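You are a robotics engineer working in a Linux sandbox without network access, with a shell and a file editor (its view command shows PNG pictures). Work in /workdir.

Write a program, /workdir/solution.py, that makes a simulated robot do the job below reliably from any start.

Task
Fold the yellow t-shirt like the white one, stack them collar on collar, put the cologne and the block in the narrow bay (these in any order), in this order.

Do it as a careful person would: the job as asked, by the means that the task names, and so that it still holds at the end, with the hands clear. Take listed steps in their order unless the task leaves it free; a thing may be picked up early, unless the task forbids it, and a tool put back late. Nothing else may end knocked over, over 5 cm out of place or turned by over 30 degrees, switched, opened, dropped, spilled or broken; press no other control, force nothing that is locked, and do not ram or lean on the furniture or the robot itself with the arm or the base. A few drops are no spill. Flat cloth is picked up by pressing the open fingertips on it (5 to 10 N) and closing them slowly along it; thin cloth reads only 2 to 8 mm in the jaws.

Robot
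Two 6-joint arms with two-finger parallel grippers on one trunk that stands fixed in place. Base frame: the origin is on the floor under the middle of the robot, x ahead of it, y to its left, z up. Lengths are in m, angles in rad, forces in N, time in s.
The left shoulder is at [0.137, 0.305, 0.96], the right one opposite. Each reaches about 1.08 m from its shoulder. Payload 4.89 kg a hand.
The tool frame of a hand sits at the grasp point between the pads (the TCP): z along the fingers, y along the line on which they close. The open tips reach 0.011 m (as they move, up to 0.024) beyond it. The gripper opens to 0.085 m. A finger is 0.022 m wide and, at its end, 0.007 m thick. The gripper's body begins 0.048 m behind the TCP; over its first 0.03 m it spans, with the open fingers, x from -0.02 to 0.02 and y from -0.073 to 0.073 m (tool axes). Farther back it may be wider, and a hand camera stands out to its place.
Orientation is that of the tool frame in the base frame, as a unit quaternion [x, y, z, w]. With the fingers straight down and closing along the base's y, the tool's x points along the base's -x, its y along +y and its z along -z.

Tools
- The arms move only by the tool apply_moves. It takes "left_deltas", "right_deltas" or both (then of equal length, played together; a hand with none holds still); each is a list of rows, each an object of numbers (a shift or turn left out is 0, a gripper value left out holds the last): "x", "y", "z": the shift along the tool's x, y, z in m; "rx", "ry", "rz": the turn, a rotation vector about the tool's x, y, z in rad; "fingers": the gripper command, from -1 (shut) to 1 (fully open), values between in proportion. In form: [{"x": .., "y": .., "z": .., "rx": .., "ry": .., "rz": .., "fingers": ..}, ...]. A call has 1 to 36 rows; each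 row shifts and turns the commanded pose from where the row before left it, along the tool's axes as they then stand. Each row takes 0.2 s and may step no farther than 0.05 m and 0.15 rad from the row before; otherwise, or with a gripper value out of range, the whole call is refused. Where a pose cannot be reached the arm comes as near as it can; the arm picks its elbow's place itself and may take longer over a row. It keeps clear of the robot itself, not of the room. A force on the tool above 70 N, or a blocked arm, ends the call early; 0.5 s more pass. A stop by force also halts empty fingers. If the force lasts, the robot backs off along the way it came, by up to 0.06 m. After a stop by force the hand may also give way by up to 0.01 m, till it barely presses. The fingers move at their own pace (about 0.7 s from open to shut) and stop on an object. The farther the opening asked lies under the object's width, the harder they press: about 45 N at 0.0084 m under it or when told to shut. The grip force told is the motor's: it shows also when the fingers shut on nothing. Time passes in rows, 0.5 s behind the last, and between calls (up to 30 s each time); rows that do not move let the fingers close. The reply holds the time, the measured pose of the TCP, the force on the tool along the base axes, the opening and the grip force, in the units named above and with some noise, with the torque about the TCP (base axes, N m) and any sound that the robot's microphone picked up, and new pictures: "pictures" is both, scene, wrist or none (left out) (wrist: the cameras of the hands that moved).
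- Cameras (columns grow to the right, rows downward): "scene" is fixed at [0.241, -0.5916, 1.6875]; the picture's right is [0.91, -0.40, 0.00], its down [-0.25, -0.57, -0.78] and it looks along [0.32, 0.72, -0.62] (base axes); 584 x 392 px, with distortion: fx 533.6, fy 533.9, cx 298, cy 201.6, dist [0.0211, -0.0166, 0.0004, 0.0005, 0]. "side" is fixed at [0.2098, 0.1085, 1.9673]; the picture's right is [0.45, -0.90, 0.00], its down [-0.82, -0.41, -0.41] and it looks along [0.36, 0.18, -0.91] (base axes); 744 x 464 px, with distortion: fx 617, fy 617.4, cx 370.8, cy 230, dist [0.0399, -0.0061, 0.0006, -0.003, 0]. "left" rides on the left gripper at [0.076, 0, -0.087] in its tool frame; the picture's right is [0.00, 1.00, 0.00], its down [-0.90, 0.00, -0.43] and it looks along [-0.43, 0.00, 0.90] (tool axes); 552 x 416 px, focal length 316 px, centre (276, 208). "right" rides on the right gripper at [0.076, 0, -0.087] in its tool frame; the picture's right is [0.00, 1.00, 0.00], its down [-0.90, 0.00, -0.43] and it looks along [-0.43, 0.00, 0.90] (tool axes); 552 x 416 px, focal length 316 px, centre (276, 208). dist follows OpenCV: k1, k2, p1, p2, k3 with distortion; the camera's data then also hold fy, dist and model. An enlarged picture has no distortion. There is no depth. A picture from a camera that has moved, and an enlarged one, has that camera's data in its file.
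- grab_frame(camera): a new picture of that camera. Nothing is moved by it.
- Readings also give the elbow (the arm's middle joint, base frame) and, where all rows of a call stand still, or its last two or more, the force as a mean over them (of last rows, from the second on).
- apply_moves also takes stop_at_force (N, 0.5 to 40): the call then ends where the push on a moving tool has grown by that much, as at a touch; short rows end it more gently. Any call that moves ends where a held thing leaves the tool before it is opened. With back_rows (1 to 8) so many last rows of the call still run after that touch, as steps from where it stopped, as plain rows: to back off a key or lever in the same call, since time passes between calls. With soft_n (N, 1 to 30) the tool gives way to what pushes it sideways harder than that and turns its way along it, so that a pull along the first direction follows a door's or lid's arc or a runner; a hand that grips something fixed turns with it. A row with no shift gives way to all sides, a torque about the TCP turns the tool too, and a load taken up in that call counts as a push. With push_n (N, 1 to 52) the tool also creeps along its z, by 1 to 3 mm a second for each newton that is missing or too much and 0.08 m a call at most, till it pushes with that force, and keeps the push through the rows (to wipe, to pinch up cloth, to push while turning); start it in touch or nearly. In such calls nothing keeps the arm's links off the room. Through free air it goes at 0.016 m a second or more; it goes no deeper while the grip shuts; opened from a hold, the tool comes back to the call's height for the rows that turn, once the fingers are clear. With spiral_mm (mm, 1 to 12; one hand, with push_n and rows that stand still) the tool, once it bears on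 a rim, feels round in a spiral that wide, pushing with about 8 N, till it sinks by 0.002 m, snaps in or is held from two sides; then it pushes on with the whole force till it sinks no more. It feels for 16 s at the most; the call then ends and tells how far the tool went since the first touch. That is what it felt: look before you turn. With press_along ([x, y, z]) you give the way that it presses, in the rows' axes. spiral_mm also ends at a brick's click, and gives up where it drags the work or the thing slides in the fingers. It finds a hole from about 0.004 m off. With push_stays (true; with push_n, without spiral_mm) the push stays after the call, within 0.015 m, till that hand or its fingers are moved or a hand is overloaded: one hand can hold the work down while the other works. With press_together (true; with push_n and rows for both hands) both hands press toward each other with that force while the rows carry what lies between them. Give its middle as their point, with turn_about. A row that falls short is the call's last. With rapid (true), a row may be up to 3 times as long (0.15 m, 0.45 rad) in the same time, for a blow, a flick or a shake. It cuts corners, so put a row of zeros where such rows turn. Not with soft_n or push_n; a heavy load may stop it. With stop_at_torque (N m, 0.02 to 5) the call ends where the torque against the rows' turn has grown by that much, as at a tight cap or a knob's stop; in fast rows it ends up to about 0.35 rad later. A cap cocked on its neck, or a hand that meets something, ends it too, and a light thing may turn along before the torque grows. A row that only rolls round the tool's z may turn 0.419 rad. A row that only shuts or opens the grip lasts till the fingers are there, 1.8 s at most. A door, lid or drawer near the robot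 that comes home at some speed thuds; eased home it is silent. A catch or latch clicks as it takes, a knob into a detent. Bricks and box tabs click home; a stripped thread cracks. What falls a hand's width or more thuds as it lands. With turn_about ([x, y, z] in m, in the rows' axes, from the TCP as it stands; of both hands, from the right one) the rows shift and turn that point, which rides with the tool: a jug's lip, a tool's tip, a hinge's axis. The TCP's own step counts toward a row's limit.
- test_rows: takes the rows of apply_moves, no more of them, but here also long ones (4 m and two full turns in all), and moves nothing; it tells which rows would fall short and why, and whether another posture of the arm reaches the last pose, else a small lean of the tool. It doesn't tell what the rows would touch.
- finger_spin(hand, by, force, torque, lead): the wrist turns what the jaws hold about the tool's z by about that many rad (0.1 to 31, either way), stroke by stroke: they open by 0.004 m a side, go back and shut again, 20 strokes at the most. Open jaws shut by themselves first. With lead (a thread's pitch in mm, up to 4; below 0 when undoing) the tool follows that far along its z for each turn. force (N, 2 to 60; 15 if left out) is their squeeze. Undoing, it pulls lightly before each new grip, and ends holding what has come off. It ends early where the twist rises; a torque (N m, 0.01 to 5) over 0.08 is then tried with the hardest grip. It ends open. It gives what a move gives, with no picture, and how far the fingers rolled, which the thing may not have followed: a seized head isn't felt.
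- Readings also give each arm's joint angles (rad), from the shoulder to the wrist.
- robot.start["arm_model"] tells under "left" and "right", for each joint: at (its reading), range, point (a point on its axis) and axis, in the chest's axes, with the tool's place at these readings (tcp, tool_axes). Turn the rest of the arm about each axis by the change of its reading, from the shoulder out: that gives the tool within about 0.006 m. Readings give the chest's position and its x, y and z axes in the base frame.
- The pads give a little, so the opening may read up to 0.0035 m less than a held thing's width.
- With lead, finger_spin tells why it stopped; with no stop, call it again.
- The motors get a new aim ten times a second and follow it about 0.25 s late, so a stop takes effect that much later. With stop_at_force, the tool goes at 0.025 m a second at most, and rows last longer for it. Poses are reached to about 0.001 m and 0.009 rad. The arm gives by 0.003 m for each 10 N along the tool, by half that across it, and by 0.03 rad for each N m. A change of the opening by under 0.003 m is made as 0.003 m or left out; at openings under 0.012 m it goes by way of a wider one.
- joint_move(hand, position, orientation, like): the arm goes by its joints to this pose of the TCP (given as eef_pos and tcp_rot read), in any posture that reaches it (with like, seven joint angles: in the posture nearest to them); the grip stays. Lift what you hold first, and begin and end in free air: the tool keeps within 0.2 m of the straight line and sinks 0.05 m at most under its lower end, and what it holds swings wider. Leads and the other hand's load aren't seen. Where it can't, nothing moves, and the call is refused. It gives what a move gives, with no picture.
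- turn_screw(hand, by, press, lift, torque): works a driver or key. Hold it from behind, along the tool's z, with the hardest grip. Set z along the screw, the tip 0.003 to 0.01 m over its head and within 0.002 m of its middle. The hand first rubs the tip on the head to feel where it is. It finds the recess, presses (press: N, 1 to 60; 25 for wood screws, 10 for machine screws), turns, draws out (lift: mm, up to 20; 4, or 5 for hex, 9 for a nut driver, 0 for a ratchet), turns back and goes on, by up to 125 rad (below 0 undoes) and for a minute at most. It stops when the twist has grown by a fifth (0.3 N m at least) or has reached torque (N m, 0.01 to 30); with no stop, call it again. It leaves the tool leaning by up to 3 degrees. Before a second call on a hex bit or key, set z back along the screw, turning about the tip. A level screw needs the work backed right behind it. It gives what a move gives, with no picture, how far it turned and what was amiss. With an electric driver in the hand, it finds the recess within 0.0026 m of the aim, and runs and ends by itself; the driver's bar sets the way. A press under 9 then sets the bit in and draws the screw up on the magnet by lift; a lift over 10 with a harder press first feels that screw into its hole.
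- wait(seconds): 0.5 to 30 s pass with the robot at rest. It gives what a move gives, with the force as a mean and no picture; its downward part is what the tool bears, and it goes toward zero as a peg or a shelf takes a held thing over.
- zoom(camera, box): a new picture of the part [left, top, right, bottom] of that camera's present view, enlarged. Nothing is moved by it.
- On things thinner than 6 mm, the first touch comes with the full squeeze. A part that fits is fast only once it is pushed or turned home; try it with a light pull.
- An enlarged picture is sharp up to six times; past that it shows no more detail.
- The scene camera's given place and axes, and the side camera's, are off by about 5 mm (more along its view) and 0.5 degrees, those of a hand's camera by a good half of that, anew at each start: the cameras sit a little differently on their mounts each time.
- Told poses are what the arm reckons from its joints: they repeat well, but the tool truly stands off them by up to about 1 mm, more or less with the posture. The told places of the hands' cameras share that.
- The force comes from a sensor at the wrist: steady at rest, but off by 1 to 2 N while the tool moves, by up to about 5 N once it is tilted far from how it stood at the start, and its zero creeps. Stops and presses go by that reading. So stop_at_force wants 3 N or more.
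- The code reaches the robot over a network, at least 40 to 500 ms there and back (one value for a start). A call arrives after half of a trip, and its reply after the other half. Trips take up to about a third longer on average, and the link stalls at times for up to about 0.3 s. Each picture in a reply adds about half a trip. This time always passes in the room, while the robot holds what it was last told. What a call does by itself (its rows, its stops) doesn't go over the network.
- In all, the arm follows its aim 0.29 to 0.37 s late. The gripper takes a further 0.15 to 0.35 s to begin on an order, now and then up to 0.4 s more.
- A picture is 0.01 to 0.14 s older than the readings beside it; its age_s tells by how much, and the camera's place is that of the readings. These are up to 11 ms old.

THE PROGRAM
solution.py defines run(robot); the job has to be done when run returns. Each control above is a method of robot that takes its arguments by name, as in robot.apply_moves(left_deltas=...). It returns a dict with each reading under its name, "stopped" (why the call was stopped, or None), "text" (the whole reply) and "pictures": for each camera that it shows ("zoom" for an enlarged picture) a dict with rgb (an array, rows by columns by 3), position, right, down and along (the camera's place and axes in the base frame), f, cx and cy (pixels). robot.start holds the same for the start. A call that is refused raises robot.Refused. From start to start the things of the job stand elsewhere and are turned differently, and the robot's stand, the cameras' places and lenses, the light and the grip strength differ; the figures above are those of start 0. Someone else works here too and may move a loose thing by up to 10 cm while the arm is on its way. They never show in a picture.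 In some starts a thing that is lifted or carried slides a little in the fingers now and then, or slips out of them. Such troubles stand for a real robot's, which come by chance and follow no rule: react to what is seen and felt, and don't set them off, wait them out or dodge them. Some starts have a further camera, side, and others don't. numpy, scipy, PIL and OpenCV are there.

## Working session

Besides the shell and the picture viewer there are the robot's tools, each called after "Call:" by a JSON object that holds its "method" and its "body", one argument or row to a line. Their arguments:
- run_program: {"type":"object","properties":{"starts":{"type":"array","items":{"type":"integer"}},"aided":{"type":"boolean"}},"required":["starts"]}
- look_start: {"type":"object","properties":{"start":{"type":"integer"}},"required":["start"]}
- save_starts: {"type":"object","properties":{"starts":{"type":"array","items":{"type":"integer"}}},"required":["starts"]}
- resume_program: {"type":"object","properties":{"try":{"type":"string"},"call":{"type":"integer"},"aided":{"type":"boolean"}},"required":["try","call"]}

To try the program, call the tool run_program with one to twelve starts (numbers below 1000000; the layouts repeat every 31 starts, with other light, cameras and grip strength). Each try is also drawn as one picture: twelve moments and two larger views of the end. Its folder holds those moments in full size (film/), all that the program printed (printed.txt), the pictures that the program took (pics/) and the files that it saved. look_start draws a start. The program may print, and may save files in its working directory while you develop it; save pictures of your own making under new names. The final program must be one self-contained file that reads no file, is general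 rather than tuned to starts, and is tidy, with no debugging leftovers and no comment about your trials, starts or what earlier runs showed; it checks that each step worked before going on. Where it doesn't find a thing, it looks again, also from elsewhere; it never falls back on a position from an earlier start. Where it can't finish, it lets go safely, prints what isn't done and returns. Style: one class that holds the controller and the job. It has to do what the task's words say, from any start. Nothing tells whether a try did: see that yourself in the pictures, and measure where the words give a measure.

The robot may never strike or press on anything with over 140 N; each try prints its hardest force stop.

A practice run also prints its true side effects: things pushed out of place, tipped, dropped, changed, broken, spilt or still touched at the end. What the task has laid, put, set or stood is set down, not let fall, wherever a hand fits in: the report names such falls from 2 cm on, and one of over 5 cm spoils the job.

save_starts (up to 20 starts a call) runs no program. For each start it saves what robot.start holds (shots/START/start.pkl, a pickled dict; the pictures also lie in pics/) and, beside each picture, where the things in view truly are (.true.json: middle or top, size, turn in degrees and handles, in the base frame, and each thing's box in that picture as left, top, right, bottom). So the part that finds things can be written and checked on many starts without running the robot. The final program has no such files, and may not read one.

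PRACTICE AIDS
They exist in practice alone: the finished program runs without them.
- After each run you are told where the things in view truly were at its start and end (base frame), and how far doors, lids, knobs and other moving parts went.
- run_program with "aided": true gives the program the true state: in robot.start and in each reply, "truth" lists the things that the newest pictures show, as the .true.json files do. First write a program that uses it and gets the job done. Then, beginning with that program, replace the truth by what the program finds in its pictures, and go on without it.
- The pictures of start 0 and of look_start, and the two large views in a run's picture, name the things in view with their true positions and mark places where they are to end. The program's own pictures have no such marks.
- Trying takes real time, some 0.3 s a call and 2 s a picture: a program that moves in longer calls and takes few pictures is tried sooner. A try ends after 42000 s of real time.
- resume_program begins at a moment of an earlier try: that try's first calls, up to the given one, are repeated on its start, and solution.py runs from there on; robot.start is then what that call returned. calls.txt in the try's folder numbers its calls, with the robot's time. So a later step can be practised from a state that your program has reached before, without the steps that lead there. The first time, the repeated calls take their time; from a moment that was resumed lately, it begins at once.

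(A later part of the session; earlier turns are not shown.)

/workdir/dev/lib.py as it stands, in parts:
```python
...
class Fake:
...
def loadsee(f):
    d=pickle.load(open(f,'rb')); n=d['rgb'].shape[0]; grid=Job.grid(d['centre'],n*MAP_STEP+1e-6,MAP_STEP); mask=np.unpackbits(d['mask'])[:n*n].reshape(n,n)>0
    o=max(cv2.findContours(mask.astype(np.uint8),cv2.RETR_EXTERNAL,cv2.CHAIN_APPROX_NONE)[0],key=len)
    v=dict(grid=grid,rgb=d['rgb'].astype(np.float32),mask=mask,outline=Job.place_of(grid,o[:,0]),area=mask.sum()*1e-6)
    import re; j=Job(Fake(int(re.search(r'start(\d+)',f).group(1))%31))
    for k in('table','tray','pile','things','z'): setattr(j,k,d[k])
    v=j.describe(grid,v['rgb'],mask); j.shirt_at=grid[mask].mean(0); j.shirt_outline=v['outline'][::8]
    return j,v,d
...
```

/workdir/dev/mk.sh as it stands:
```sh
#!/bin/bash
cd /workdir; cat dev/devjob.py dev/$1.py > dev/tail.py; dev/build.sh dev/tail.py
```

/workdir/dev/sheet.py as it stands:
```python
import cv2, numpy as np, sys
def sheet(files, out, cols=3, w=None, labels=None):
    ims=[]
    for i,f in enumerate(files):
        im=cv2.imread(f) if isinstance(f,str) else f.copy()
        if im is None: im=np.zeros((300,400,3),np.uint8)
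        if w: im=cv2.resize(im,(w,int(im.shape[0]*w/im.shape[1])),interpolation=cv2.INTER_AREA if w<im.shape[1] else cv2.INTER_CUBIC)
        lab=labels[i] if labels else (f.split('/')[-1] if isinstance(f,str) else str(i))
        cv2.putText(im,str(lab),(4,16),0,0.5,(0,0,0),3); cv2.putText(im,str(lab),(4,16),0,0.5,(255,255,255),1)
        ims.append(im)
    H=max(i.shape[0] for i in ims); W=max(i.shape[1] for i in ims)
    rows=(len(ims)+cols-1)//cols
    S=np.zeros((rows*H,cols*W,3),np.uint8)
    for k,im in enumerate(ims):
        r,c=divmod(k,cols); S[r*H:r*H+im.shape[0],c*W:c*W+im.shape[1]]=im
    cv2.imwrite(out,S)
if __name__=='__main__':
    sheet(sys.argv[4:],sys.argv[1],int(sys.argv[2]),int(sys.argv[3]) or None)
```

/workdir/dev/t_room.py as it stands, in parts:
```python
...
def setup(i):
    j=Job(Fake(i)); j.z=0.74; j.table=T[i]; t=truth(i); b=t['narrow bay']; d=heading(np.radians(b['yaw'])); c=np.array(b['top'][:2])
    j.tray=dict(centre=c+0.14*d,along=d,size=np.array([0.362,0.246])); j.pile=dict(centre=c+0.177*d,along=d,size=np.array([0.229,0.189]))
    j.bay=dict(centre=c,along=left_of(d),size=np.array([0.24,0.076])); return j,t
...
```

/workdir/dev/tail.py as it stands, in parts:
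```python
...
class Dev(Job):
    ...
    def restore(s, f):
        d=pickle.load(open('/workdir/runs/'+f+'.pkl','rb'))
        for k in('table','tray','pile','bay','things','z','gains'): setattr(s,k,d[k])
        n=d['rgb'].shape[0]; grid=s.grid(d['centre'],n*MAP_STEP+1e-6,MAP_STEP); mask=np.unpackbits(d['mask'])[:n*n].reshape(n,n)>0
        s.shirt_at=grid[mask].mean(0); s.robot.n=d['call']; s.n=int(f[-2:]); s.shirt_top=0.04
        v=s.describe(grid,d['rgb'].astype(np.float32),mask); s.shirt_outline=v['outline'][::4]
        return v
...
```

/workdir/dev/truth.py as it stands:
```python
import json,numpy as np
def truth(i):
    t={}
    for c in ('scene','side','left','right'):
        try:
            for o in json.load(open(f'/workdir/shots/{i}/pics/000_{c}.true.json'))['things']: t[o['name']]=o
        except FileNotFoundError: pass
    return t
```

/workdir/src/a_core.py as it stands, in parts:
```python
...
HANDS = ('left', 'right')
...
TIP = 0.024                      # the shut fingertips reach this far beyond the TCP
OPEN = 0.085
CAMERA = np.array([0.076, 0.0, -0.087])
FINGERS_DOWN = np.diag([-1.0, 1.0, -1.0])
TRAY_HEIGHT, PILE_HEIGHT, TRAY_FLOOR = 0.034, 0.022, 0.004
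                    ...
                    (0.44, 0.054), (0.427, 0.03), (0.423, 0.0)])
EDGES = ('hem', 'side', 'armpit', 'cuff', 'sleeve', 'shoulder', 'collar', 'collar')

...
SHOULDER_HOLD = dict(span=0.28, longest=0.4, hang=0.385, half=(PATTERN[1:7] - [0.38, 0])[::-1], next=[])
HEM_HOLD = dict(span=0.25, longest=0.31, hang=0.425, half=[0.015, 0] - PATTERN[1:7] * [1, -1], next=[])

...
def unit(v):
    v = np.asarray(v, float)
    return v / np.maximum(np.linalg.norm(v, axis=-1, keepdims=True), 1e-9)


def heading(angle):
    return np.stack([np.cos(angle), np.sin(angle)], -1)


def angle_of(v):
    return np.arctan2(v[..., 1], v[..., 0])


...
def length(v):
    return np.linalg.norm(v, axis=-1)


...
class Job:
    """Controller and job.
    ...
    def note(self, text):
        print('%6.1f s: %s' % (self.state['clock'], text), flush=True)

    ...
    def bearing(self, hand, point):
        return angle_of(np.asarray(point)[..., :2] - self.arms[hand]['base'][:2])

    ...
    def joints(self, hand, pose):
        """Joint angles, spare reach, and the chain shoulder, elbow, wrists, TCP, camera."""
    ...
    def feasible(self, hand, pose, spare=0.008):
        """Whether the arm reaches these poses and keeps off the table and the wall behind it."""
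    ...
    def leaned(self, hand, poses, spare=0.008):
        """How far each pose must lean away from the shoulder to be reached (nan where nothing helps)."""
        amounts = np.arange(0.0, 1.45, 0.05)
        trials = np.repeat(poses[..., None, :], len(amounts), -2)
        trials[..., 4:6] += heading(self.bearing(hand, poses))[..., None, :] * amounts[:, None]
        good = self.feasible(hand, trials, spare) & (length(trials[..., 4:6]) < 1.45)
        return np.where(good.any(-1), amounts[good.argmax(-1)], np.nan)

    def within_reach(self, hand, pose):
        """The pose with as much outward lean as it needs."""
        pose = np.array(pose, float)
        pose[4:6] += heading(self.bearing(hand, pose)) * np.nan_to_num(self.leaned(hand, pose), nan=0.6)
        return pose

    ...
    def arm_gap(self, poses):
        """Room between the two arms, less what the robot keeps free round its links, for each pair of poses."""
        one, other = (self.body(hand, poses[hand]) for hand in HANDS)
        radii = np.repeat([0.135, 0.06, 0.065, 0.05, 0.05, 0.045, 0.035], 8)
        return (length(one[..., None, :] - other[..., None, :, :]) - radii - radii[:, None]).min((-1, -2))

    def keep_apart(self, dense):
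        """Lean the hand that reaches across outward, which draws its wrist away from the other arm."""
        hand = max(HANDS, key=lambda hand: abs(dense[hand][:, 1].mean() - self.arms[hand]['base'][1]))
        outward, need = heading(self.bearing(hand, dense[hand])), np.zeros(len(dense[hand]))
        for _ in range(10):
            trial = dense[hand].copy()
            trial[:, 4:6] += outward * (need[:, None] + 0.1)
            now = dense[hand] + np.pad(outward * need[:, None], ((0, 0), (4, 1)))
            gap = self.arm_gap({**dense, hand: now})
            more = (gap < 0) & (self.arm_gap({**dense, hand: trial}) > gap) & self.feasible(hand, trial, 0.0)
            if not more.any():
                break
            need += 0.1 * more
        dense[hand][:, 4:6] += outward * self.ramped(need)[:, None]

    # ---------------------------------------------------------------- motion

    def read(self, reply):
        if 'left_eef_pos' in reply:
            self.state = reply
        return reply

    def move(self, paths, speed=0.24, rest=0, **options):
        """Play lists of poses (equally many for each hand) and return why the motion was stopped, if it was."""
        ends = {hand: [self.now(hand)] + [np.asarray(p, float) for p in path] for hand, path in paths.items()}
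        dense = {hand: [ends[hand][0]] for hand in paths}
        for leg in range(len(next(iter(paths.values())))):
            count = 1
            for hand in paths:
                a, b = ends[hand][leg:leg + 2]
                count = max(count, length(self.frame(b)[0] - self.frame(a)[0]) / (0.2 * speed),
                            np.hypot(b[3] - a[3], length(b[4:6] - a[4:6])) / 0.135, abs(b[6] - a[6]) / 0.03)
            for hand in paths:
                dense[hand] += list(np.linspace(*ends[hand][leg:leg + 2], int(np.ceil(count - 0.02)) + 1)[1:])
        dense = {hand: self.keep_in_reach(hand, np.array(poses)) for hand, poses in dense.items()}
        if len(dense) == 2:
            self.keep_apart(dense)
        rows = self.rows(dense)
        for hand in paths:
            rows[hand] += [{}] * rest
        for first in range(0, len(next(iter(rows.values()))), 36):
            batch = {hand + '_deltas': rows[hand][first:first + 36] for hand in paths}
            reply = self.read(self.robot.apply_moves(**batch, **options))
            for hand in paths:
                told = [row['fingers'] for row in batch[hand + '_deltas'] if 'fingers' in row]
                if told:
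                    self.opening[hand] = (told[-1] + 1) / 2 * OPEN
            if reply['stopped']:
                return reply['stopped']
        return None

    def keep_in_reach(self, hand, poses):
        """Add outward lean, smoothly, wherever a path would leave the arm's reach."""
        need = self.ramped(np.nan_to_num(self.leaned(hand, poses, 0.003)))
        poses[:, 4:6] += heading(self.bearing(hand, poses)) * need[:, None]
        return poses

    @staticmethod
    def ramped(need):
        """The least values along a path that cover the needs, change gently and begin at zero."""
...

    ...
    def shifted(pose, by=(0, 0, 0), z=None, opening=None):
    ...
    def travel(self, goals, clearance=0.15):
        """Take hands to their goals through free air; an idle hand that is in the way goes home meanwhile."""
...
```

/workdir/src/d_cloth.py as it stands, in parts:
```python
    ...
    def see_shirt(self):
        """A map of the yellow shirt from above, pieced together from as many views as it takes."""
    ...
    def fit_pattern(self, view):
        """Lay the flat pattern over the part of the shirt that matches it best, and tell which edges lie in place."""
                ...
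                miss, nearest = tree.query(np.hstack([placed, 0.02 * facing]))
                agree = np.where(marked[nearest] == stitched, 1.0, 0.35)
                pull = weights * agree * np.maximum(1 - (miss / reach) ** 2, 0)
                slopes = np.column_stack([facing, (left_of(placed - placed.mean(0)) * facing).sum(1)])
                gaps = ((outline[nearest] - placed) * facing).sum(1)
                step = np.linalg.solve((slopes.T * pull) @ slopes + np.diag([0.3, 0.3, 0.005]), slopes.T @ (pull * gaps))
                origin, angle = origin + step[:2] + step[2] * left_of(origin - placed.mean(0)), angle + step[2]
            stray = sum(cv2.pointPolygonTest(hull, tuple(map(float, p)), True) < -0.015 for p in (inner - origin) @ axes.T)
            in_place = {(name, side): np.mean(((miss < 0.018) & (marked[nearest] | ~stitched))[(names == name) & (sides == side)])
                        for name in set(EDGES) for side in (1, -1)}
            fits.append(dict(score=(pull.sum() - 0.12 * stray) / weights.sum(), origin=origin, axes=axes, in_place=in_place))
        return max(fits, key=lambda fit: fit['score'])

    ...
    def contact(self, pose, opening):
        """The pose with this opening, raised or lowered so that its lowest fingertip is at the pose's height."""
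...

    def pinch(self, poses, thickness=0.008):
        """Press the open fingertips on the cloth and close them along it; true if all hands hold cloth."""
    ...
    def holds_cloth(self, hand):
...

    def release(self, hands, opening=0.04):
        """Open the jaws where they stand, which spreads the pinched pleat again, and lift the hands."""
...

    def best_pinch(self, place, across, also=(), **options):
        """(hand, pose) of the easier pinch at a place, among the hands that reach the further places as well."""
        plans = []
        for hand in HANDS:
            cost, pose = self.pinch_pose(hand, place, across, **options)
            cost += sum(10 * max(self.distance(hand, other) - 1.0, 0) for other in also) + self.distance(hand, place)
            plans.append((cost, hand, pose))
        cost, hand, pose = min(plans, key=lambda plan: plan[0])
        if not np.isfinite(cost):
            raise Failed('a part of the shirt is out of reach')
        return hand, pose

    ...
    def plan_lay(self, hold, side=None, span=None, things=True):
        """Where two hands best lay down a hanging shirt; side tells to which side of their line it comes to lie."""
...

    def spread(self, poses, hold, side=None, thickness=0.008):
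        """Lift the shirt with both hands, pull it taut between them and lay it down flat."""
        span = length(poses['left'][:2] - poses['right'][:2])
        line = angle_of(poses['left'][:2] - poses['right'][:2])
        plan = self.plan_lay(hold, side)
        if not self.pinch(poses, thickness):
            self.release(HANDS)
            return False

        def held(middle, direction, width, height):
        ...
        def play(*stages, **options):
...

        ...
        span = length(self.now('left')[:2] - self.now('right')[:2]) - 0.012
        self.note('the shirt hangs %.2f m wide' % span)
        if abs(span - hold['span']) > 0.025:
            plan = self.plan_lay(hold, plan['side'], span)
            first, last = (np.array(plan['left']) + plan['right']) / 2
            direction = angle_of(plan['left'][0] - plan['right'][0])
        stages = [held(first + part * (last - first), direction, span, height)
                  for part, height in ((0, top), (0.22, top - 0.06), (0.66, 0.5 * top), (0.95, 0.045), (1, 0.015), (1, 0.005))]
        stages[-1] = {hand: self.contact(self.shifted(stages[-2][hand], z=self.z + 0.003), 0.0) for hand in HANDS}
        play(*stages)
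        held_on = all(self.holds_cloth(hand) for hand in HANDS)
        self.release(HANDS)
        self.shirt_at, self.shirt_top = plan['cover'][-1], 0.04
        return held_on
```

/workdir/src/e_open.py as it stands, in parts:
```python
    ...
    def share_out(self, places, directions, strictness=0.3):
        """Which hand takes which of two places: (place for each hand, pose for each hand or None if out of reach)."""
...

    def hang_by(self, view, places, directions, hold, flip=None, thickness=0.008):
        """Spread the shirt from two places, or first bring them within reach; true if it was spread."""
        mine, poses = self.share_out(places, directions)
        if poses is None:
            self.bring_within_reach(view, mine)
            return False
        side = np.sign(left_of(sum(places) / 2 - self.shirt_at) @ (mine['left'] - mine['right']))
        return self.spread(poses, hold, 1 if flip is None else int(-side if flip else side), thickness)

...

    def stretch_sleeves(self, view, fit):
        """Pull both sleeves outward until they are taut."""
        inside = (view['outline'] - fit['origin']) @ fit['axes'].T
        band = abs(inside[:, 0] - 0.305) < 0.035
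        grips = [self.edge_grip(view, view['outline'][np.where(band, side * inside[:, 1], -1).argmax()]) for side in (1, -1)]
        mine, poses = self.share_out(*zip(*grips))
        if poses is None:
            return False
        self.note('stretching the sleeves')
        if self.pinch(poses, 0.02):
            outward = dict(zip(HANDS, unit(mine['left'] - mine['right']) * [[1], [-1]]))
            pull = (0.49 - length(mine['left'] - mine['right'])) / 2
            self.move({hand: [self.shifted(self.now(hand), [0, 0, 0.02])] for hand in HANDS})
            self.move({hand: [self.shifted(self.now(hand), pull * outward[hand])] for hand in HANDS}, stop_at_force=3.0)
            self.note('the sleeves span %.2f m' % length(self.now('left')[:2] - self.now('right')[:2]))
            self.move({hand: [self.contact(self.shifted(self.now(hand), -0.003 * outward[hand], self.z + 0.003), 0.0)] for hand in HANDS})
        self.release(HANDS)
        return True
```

View /workdir/view/a.png

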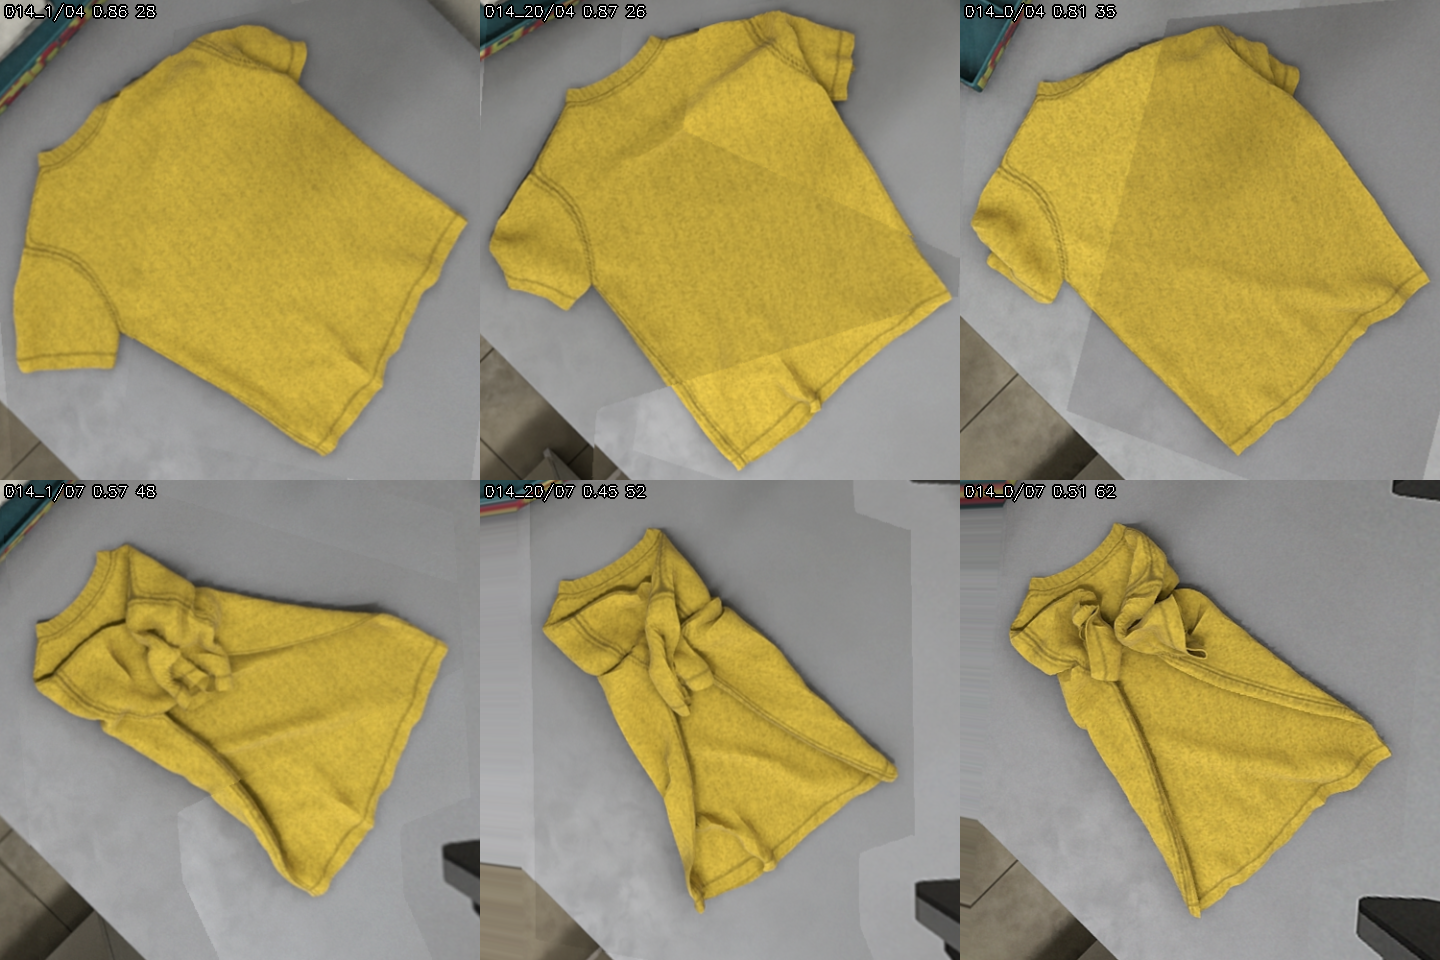

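```bash
cd /workdir/dev; cat > t_frz.py <<'EOF'
from lib import *
for S in(16,19):
    j,v,d=loadsee(f'/workdir/runs/014_start{S}/see03.pkl'); j.note=print
    span={16:.25,19:.31}[S]; p=j.plan_lay(SHOULDER_HOLD,1,span); print(p['slack'],p['left'],p['right'])
    first,last=(np.array(p['left'])+p['right'])/2; direction=angle_of(p['left'][0]-p['right'][0]); top=.405
    yaw={16:dict(left=.4,right=-.76),19:dict(left=.38,right=-.815)}[S]
    def held(m,h):
        return {hand:j.within_reach(hand,np.array([*(m+sg*span/2*heading(direction)),j.z+h,yaw[hand],*(-sg*min(h,.15)*heading(direction)),0])) for hand,sg in zip(HANDS,(1,-1))}
    st=[held(first+a*(last-first),h) for a,h in((0.2,top),(0,top),(.22,top-.06),(.66,.5*top),(.95,.045),(1,.015))]
    D={h:np.concatenate([np.linspace(a[h],b[h],4)[:-1] for a,b in zip(st,st[1:])]) for h in HANDS}
    D={h:j.keep_in_reach(h,D[h]) for h in HANDS}; g0=j.arm_gap(D); l0=length(D['left'][:,4:6]); j.keep_apart(D)
    print(np.array([g0,j.arm_gap(D),l0,length(D['left'][:,4:6]),j.joints('left',D['left'])[1],j.feasible('left',D['left'],0)]))
    print(j.joints('left',D['left'])[0][[0,3,6,9]])
EOF
python3 t_frz.py; python3 -c "
from lib import *
j=Job(Fake(16)); print(j.arms['left'])"; ls ../runs/014_start16/film; grep -A3 -B3 ' 14[0-9]\.' ../runs/014_start16/calls.txt
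```

```text
0.024602068248355605 (array([ 0.62 , -0.497]), array([ 0.69 , -0.098])) (array([ 0.866, -0.541]), array([ 0.937, -0.142]))
[[-0.036 -0.047 -0.058 -0.071 -0.062 -0.055 -0.05  -0.033 -0.021 -0.013  0.004  0.023  0.04   0.045  0.049]
 [-0.036  0.007  0.006 -0.003  0.007  0.005  0.004  0.008  0.008  0.006  0.027  0.045  0.06   0.062  0.064]
 [ 0.812  0.925  1.04   1.155  0.99   0.826  0.664  0.484  0.308  0.15   0.115  0.08   0.045  0.035  0.025]
 [ 0.812  1.623  1.738  1.793  1.688  1.523  1.36   1.12   0.901  0.725  0.638  0.549  0.459  0.391  0.322]
 [ 0.016  0.05   0.018 -0.01   0.027  0.065  0.095  0.135  0.16   0.177  0.193  0.204  0.211  0.2    0.188]
 [ 1.     1.     1.     0.     1.     1.     1.     1.     1.     1.     1.     1.     1.     1.     1.   ]]
[[0.837 1.004 0.394 2.21  1.571 1.237]
 [0.877 1.535 0.    3.329 1.491 1.378]
 [0.812 0.99  0.973 3.323 1.498 1.27 ]
 [0.666 0.75  1.342 2.817 1.55  1.074]]
0.001237995719326257 (array([ 0.63 , -0.502]), array([ 0.696, -0.123])) (array([ 0.935, -0.556]), array([ 1.002, -0.177]))
[[-0.041 -0.047 -0.055 -0.062 -0.059 -0.055 -0.051 -0.034 -0.021 -0.011  0.003  0.018  0.032  0.037  0.041]
 [-0.041  0.006  0.01   0.021  0.016  0.013  0.006  0.019  0.018  0.012  0.028  0.041  0.052  0.054  0.055]
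 [ 0.862  0.992  1.123  1.255  1.073  0.893  0.714  0.517  0.324  0.15   0.115  0.08   0.045  0.035  0.025]
 [ 0.862  1.69   1.761  1.873  1.751  1.63   1.51   1.253  0.997  0.745  0.657  0.568  0.479  0.41   0.342]
 [ 0.014  0.032  0.004 -0.033  0.008  0.045  0.076  0.127  0.155  0.162  0.177  0.188  0.194  0.184  0.172]
 [ 1.     1.     1.     0.     1.     1.     1.     1.     1.     1.     1.     1.     1.     1.     1.   ]]
[[0.835 1.033 0.373 2.268 1.565 1.218]
 [0.874 1.559 0.    3.433 1.491 1.363]
 [0.809 1.097 0.873 3.479 1.488 1.267]
 [0.676 0.79  1.283 2.818 1.55  1.065]]
{'base': array([0.06, 0.42, 0.96]), 'side': np.float64(1.0), 'limits': array([[-2.967,  2.967],
       [-1.658,  1.955],
       [ 0.035,  2.862],
       [-1.152,  4.765],
       [-2.967,  2.967],
       [-3.054,  3.054]]), 'upper': np.float64(0.4250027380503505), 'fore': np.float64(0.39197675821492384), 'offset': np.float64(-0.13405845999999996), 'wrist': np.float64(0.10003349999999998), 'tool': np.float64(0.24198180000000022)}
00_0s.png
01_19s.png
02_33s.png
03_50s.png
04_67s.png
05_84s.png
06_107s.png
07_123s.png
08_153s.png
09_182s.png
10_210s.png
11_246s.png
52 126.3 s apply_moves
53 135.4 s apply_moves
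54 138.6 s apply_moves
55 140.8 s apply_moves
56 145.2 s apply_moves
57 147.0 s apply_moves
58 152.6 s apply_moves
59 152.9 s grab_frame
60 153.5 s zoom
```

```bash
cd /workdir; python3 - <<'EOF'
s=open('src/a_core.py').read()
a=s.index("    def keep_apart(self"); b=s.index("    # ---------------------------------------------------------------- motion")
s=s[:a]+'''    def keep_apart(self, dense):
        """Lean the hands outward where the arms would come too close: that draws a wrist back and lifts an elbow."""
        need = {hand: np.zeros(len(dense[hand])) for hand in HANDS}

        def with_lean(hand, amounts):
            return dense[hand] + np.pad(heading(self.bearing(hand, dense[hand])) * amounts[:, None], ((0, 0), (4, 1)))

        for _ in range(16):
            now = {hand: with_lean(hand, need[hand]) for hand in HANDS}
            gap = self.arm_gap(now)
            if gap[1:].min(initial=1) >= 0.005:
                break
            gains = []
            for hand in HANDS:
                trial = with_lean(hand, need[hand] + 0.1)
                allowed = self.feasible(hand, trial, 0.0) & (length(trial[:, 4:6]) < MOST_LEAN) & (gap < 0.005)
                gains.append((self.arm_gap({**now, hand: trial}) - gap) * allowed)
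            for i, hand in enumerate(HANDS):
                need[hand] += 0.1 * ((np.argmax(gains, 0) == i) & (gains[i] > 0.001))
        for hand in HANDS:
            spare = np.maximum(MOST_LEAN - length(dense[hand][:, 4:6]), 0)
            dense[hand] = with_lean(hand, np.minimum(self.ramped(need[hand]), spare))

'''+s[b:]
s=s.replace("""OPEN = 0.085
""","""OPEN = 0.085
MOST_LEAN = 1.4
""")
s=s.replace("np.arange(0.0, 1.45, 0.05)","np.arange(0.0, MOST_LEAN, 0.05)").replace("(length(trials[..., 4:6]) < 1.45)","(length(trials[..., 4:6]) < MOST_LEAN)")
s=s.replace("""            if reply['stopped']:
                return reply['stopped']
        return None
""","""            if reply['stopped']:
                return reply['stopped']
        if any(length(self.now(hand)[:3] - dense[hand][-1, :3]) > 0.03 for hand in paths):
            return 'a hand fell short'
        return None
""")
s=s.replace("""        poses[:, 4:6] += heading(self.bearing(hand, poses)) * need[:, None]
        return poses
""","""        need = np.minimum(need, np.maximum(MOST_LEAN - length(poses[:, 4:6]), 0))
        poses[:, 4:6] += heading(self.bearing(hand, poses)) * need[:, None]
        return poses
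""")
s=s.replace("HEM_HOLD = dict","""CREASE_HOLD = dict(span=0.39, longest=0.45, hang=0.33, half=[(0.01, 0.225), (-0.24, 0.215), (-0.33, 0.12)], next=[(-0.24, 0.18)])
HEM_HOLD = dict""")
s=s.replace("""EDGES = (""","""CREASE = 0.087                   # the sides are folded in along lines this far from the middle
EDGES = (""")
open('src/a_core.py','w').write(s)

s=open('src/d_cloth.py').read()
s=s.replace('''    def spread(self, poses, hold, side=None, thickness=0.008):
        """Lift the shirt with both hands, pull it taut between them and lay it down flat."""''','''    def spread(self, poses, hold, side=None, thickness=0.008):
        """Lift the shirt with both hands, pull it taut between them and lay it down flat; true if all went well."""''')
a=s.index("        stages[-1] = {hand: self.contact("); 
s=s[:a]+'''        if hold is CREASE_HOLD:
            stages[-2:] = [{hand: self.trailing(hand, self.shifted(stages[-2][hand], z=self.z + 0.013), plan['along']) for hand in HANDS}]
        else:
            stages[-1] = {hand: self.contact(self.shifted(stages[-2][hand], z=self.z + 0.003), 0.0) for hand in HANDS}
        laid = not play(*stages) and all(self.holds_cloth(hand) for hand in HANDS)
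        if not laid:
            self.set_down(HANDS)
        elif hold is CREASE_HOLD:
            self.slip_off(HANDS, plan['along'])
        else:
            self.release(HANDS)
        self.shirt_at, self.shirt_top = plan['cover'][-1], 0.04
        return laid
'''
s=s.replace('''    def best_pinch(self''','''    def trailing(self, hand, pose, way, most=0.6):
        """The pose with the fingers pointing back against a way of travel, as far as the arm allows."""
        pose = self.shifted(pose)
        pose[4:6] = 0.0
        poses = pose + np.pad(-way * np.linspace(most, 0, 7)[:, None], ((0, 0), (4, 1)))
        leans = self.leaned(hand, poses)
        return self.contact(self.within_reach(hand, poses[np.argmin(np.nan_to_num(leans, nan=9) + np.linspace(0, most, 7))]), 0.0)

    def slip_off(self, hands, way, wipe=0.035):
        """Let go of a fold and stroke on over it, so that the pinched pleat lies down in the direction of travel."""
        paths = {}
        for hand in hands:
            pose = self.shifted(self.now(hand), opening=0.026)
            pose[2] += max(self.contact(pose, 0.026)[2] - self.contact(pose, 0.0)[2], 0)
            paths[hand] = [pose] * 3 + [self.shifted(pose, [*(wipe * way), rise]) for rise in (0.0, 0.02, 0.08)]
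        self.move(paths, speed=0.15)

    def set_down(self, hands):
        """Lower whatever the hands hold onto the table near the shirt's place and let go."""
        poses = {hand: self.now(hand) for hand in hands}
        middle = np.mean([pose[:2] for pose in poses.values()], 0)
        for hand, pose in poses.items():
            pose[4:6] = 0.0
            poses[hand] = self.within_reach(hand, self.shifted(pose, 0.5 * (self.shirt_at - middle), self.z + 0.05))
        if max(self.now(hand)[2] for hand in hands) > self.z + 0.06:
            self.move({hand: [pose] for hand, pose in poses.items()}, speed=0.15)
        self.release(hands)

    def best_pinch(self''')
open('src/d_cloth.py','w').write(s)

s=open('src/e_open.py').read()
s=s[:s.index("\n    def stretch_sleeves")]
s=s.replace("def hang_by(self, view, places, directions, hold, flip=None, thickness=0.008):","def hang_by(self, view, places, directions, hold, flip=None, thickness=0.008, strictness=0.3):").replace("mine, poses = self.share_out(places, directions)\n","mine, poses = self.share_out(places, directions, strictness)\n")
open('src/e_open.py','w').write(s)
EOF
cat > src/f_fold.py <<'EOF'

    # ---------------------------------------------------------------- folding

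    def edge_at(self, view, fit, across, top):
        """How far along the shirt its top edge or its hem lies at a distance from the middle."""
        inside = (view['outline'] - fit['origin']) @ fit['axes'].T
        along = inside[abs(inside[:, 1] - across) < 0.004, 0]
        return along.max() if top else along.min()

    def fold_first_side(self, view, fit):
        """Hang the shirt by one of its fold lines, so that this side falls to the back, and lay it on its front."""
        options = []
        for side in (1, -1):
            places = [fit['origin'] + np.array([self.edge_at(view, fit, side * CREASE, top) + inset, side * CREASE]) @ fit['axes']
                      for top, inset in ((False, 0.014), (True, -0.016))]
            poses = self.share_out(places, [fit['axes'][1]] * 2, 0.6)[1]
            options.append((fit['in_place']['shoulder', side] + fit['in_place']['hem', side] + (poses is not None), side, places))
        self.note('folding the first side')
        return self.hang_by(view, max(options)[2], [fit['axes'][1]] * 2, CREASE_HOLD, flip=True, strictness=0.6)

    def turn_over(self, poses, goals, heights, levels, thickness=0.012, trail=0.7):
        """Pinch the cloth and carry it over to goals on an arch; true if it was held all the way."""
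        if not self.pinch(poses, thickness):
            self.release(poses)
            return False
        paths, way = {}, unit(sum(goals[hand] - poses[hand][:2] for hand in poses))
        for hand in poses:
            start = self.shifted(self.now(hand), opening=0.0)
            end = self.trailing(hand, np.array([*goals[hand], self.z + levels[hand], *start[3:]]), way, trail)
            paths[hand] = [self.shifted(start + (1 - np.cos(angle)) / 2 * (end - start), [0, 0, heights[hand] * np.sin(angle)])
                           for angle in np.linspace(0, np.pi, 7)[1:]]
        held = not self.move(paths, speed=0.18) and all(self.holds_cloth(hand) for hand in poses)
        self.slip_off(poses, way)
        return held

    def fold_second_side(self, view, fit, side):
        """Turn the other side in by its hem corner and its sleeve."""
        inside = (view['outline'] - fit['origin']) @ fit['axes'].T
        corner = (side * inside[abs(inside[:, 0] - self.edge_at(view, fit, side * 0.12, False) - 0.02) < 0.004, 1]).max() - 0.012
        grips = np.array([(self.edge_at(view, fit, side * 0.12, False) + 0.016, corner),
                          (self.edge_at(view, fit, side * 0.165, True) - 0.03, 0.165)])
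        ends = np.column_stack([grips[:, 0], 2 * CREASE - grips[:, 1] + 0.022])
        places, goals = (fit['origin'] + points * [1, side] @ fit['axes'] for points in (grips, ends))
        mine, poses = self.share_out(places, [fit['axes'][1]] * 2, 0.6)
        which = {hand: length(places - mine[hand]).argmin() for hand in HANDS}
        self.note('folding the second side')
        return self.turn_over(poses, {hand: goals[i] for hand, i in which.items()},
                              {hand: (0.028, 0.05)[i] for hand, i in which.items()},
                              {hand: (0.012, 0.016)[i] for hand, i in which.items()})
EOF
cat > dev/e10.py <<'EOF'
def run(robot):
    j=Dev(robot); v=j.restore('014_start1/see04'); F=j.fit_pattern(v)
    j.fold_first_side(v,F); v=j.see_shirt()
EOF
dev/mk.sh e10; grep see04 runs/014_start1/log.txt; cd dev; python3 t_frz.py | head -8; python3 - <<'EOF'
from t_room import *
for i in range(31):
    j,t=setup(i); print('%2d'%i,' '.join('%3.0f'%(1000*j.plan_lay(CREASE_HOLD,sd)['slack']) for sd in(1,-1)),end='\n' if i%8==7 else ' | ')
j,v,d=loadsee('/workdir/runs/014_start1/see04.pkl'); F=j.fit_pattern(v); j.note=print
j.spread=lambda *a: print(a[0],a[2],j.plan_lay(a[1],a[2])); j.fold_first_side(v,F)
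print(j.trailing('right',np.array([.85,.1,.753,.5,0,0,0]),np.array([1.,0])),j.trailing('left',np.array([.85,.5,.753,.5,0,0,0]),np.array([1.,0])))
EOF
```

```text
  168|1616   see04 area 0.1278 (0.86, 0.768) call 63
0.024602068248355605 (array([ 0.62 , -0.497]), array([ 0.69 , -0.098])) (array([ 0.866, -0.541]), array([ 0.937, -0.142]))
[[-0.036 -0.047 -0.058 -0.071 -0.062 -0.055 -0.05  -0.033 -0.021 -0.013  0.004  0.023  0.04   0.045  0.049]
 [-0.036  0.019  0.012  0.007  0.01   0.015  0.017  0.02   0.022  0.015  0.027  0.033  0.04   0.045  0.049]
 [ 0.812  0.925  1.04   1.155  0.99   0.826  0.664  0.484  0.308  0.15   0.115  0.08   0.045  0.035  0.025]
 [ 0.812  0.925  1.04   1.155  0.99   0.826  0.664  0.484  0.308  0.15   0.115  0.08   0.045  0.035  0.025]
 [ 0.016  0.019  0.017  0.01   0.018  0.018  0.011  0.023  0.03   0.031  0.06   0.086  0.107  0.109  0.111]
 [ 1.     1.     1.     1.     1.     1.     1.     1.     1.     1.     1.     1.     1.     1.     1.   ]]
[[0.837 1.004 0.394 2.21  1.571 1.237]
 0  55  72 |  1  53  67 |  2   9  21 |  3  58  71 |  4  39  57 |  5  52  72 |  6  45  62 |  7  51  73
 8  53  69 |  9  33  39 | 10  42  60 | 11  -8  -9 | 12  43  40 | 13  33  52 | 14  34  52 | 15  30  43
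16  43  59 | 17  48  71 | 18  60  77 | 19  11  29 | 20  62  79 | 21  39  44 | 22  54  71 | 23  20  34
24  30  40 | 25  58  79 | 26  37  49 | 27  60  76 | 28  34  44 | 29  42  52 | 30   4  24 | folding the first side
{'left': array([ 0.884,  0.291,  0.742, -0.551,  0.   , -0.   ,  0.036]), 'right': array([0.563, 0.489, 0.742, 1.543, 0.017, 0.6  , 0.036])} -1 {'slack': np.float64(0.0768198051533947), 'side': -1, 'along': array([-0.707,  0.707]), 'cover': array([[0.504, 0.374],
       [0.566, 0.317],
       [0.627, 0.261],
       [0.688, 0.204],
       [0.732, 0.205],
       [0.775, 0.207],
       [0.819, 0.208],
       [0.876, 0.264],
       [0.932, 0.321],
       [0.989, 0.378],
       [0.99 , 0.421],
       [0.991, 0.465],
       [0.992, 0.508],
       [0.936, 0.57 ],
       [0.879, 0.631],
       [0.823, 0.692],
       [0.717, 0.586],
       [0.61 , 0.48 ],
       [0.653, 0.384],
       [0.745, 0.299],
       [0.811, 0.301],
       [0.896, 0.386],
       [0.897, 0.451],
       [0.813, 0.543],
       [0.803, 0.394]]), 'left': (array([1.113, 0.36 ]), array([0.808, 0.664])), 'right': (array([0.837, 0.084]), array([0.533, 0.388]))}
[ 0.85   0.1    0.755  0.5   -0.057  0.357  0.   ] [ 0.85   0.5    0.757  0.5   -0.4    0.     0.   ]
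```

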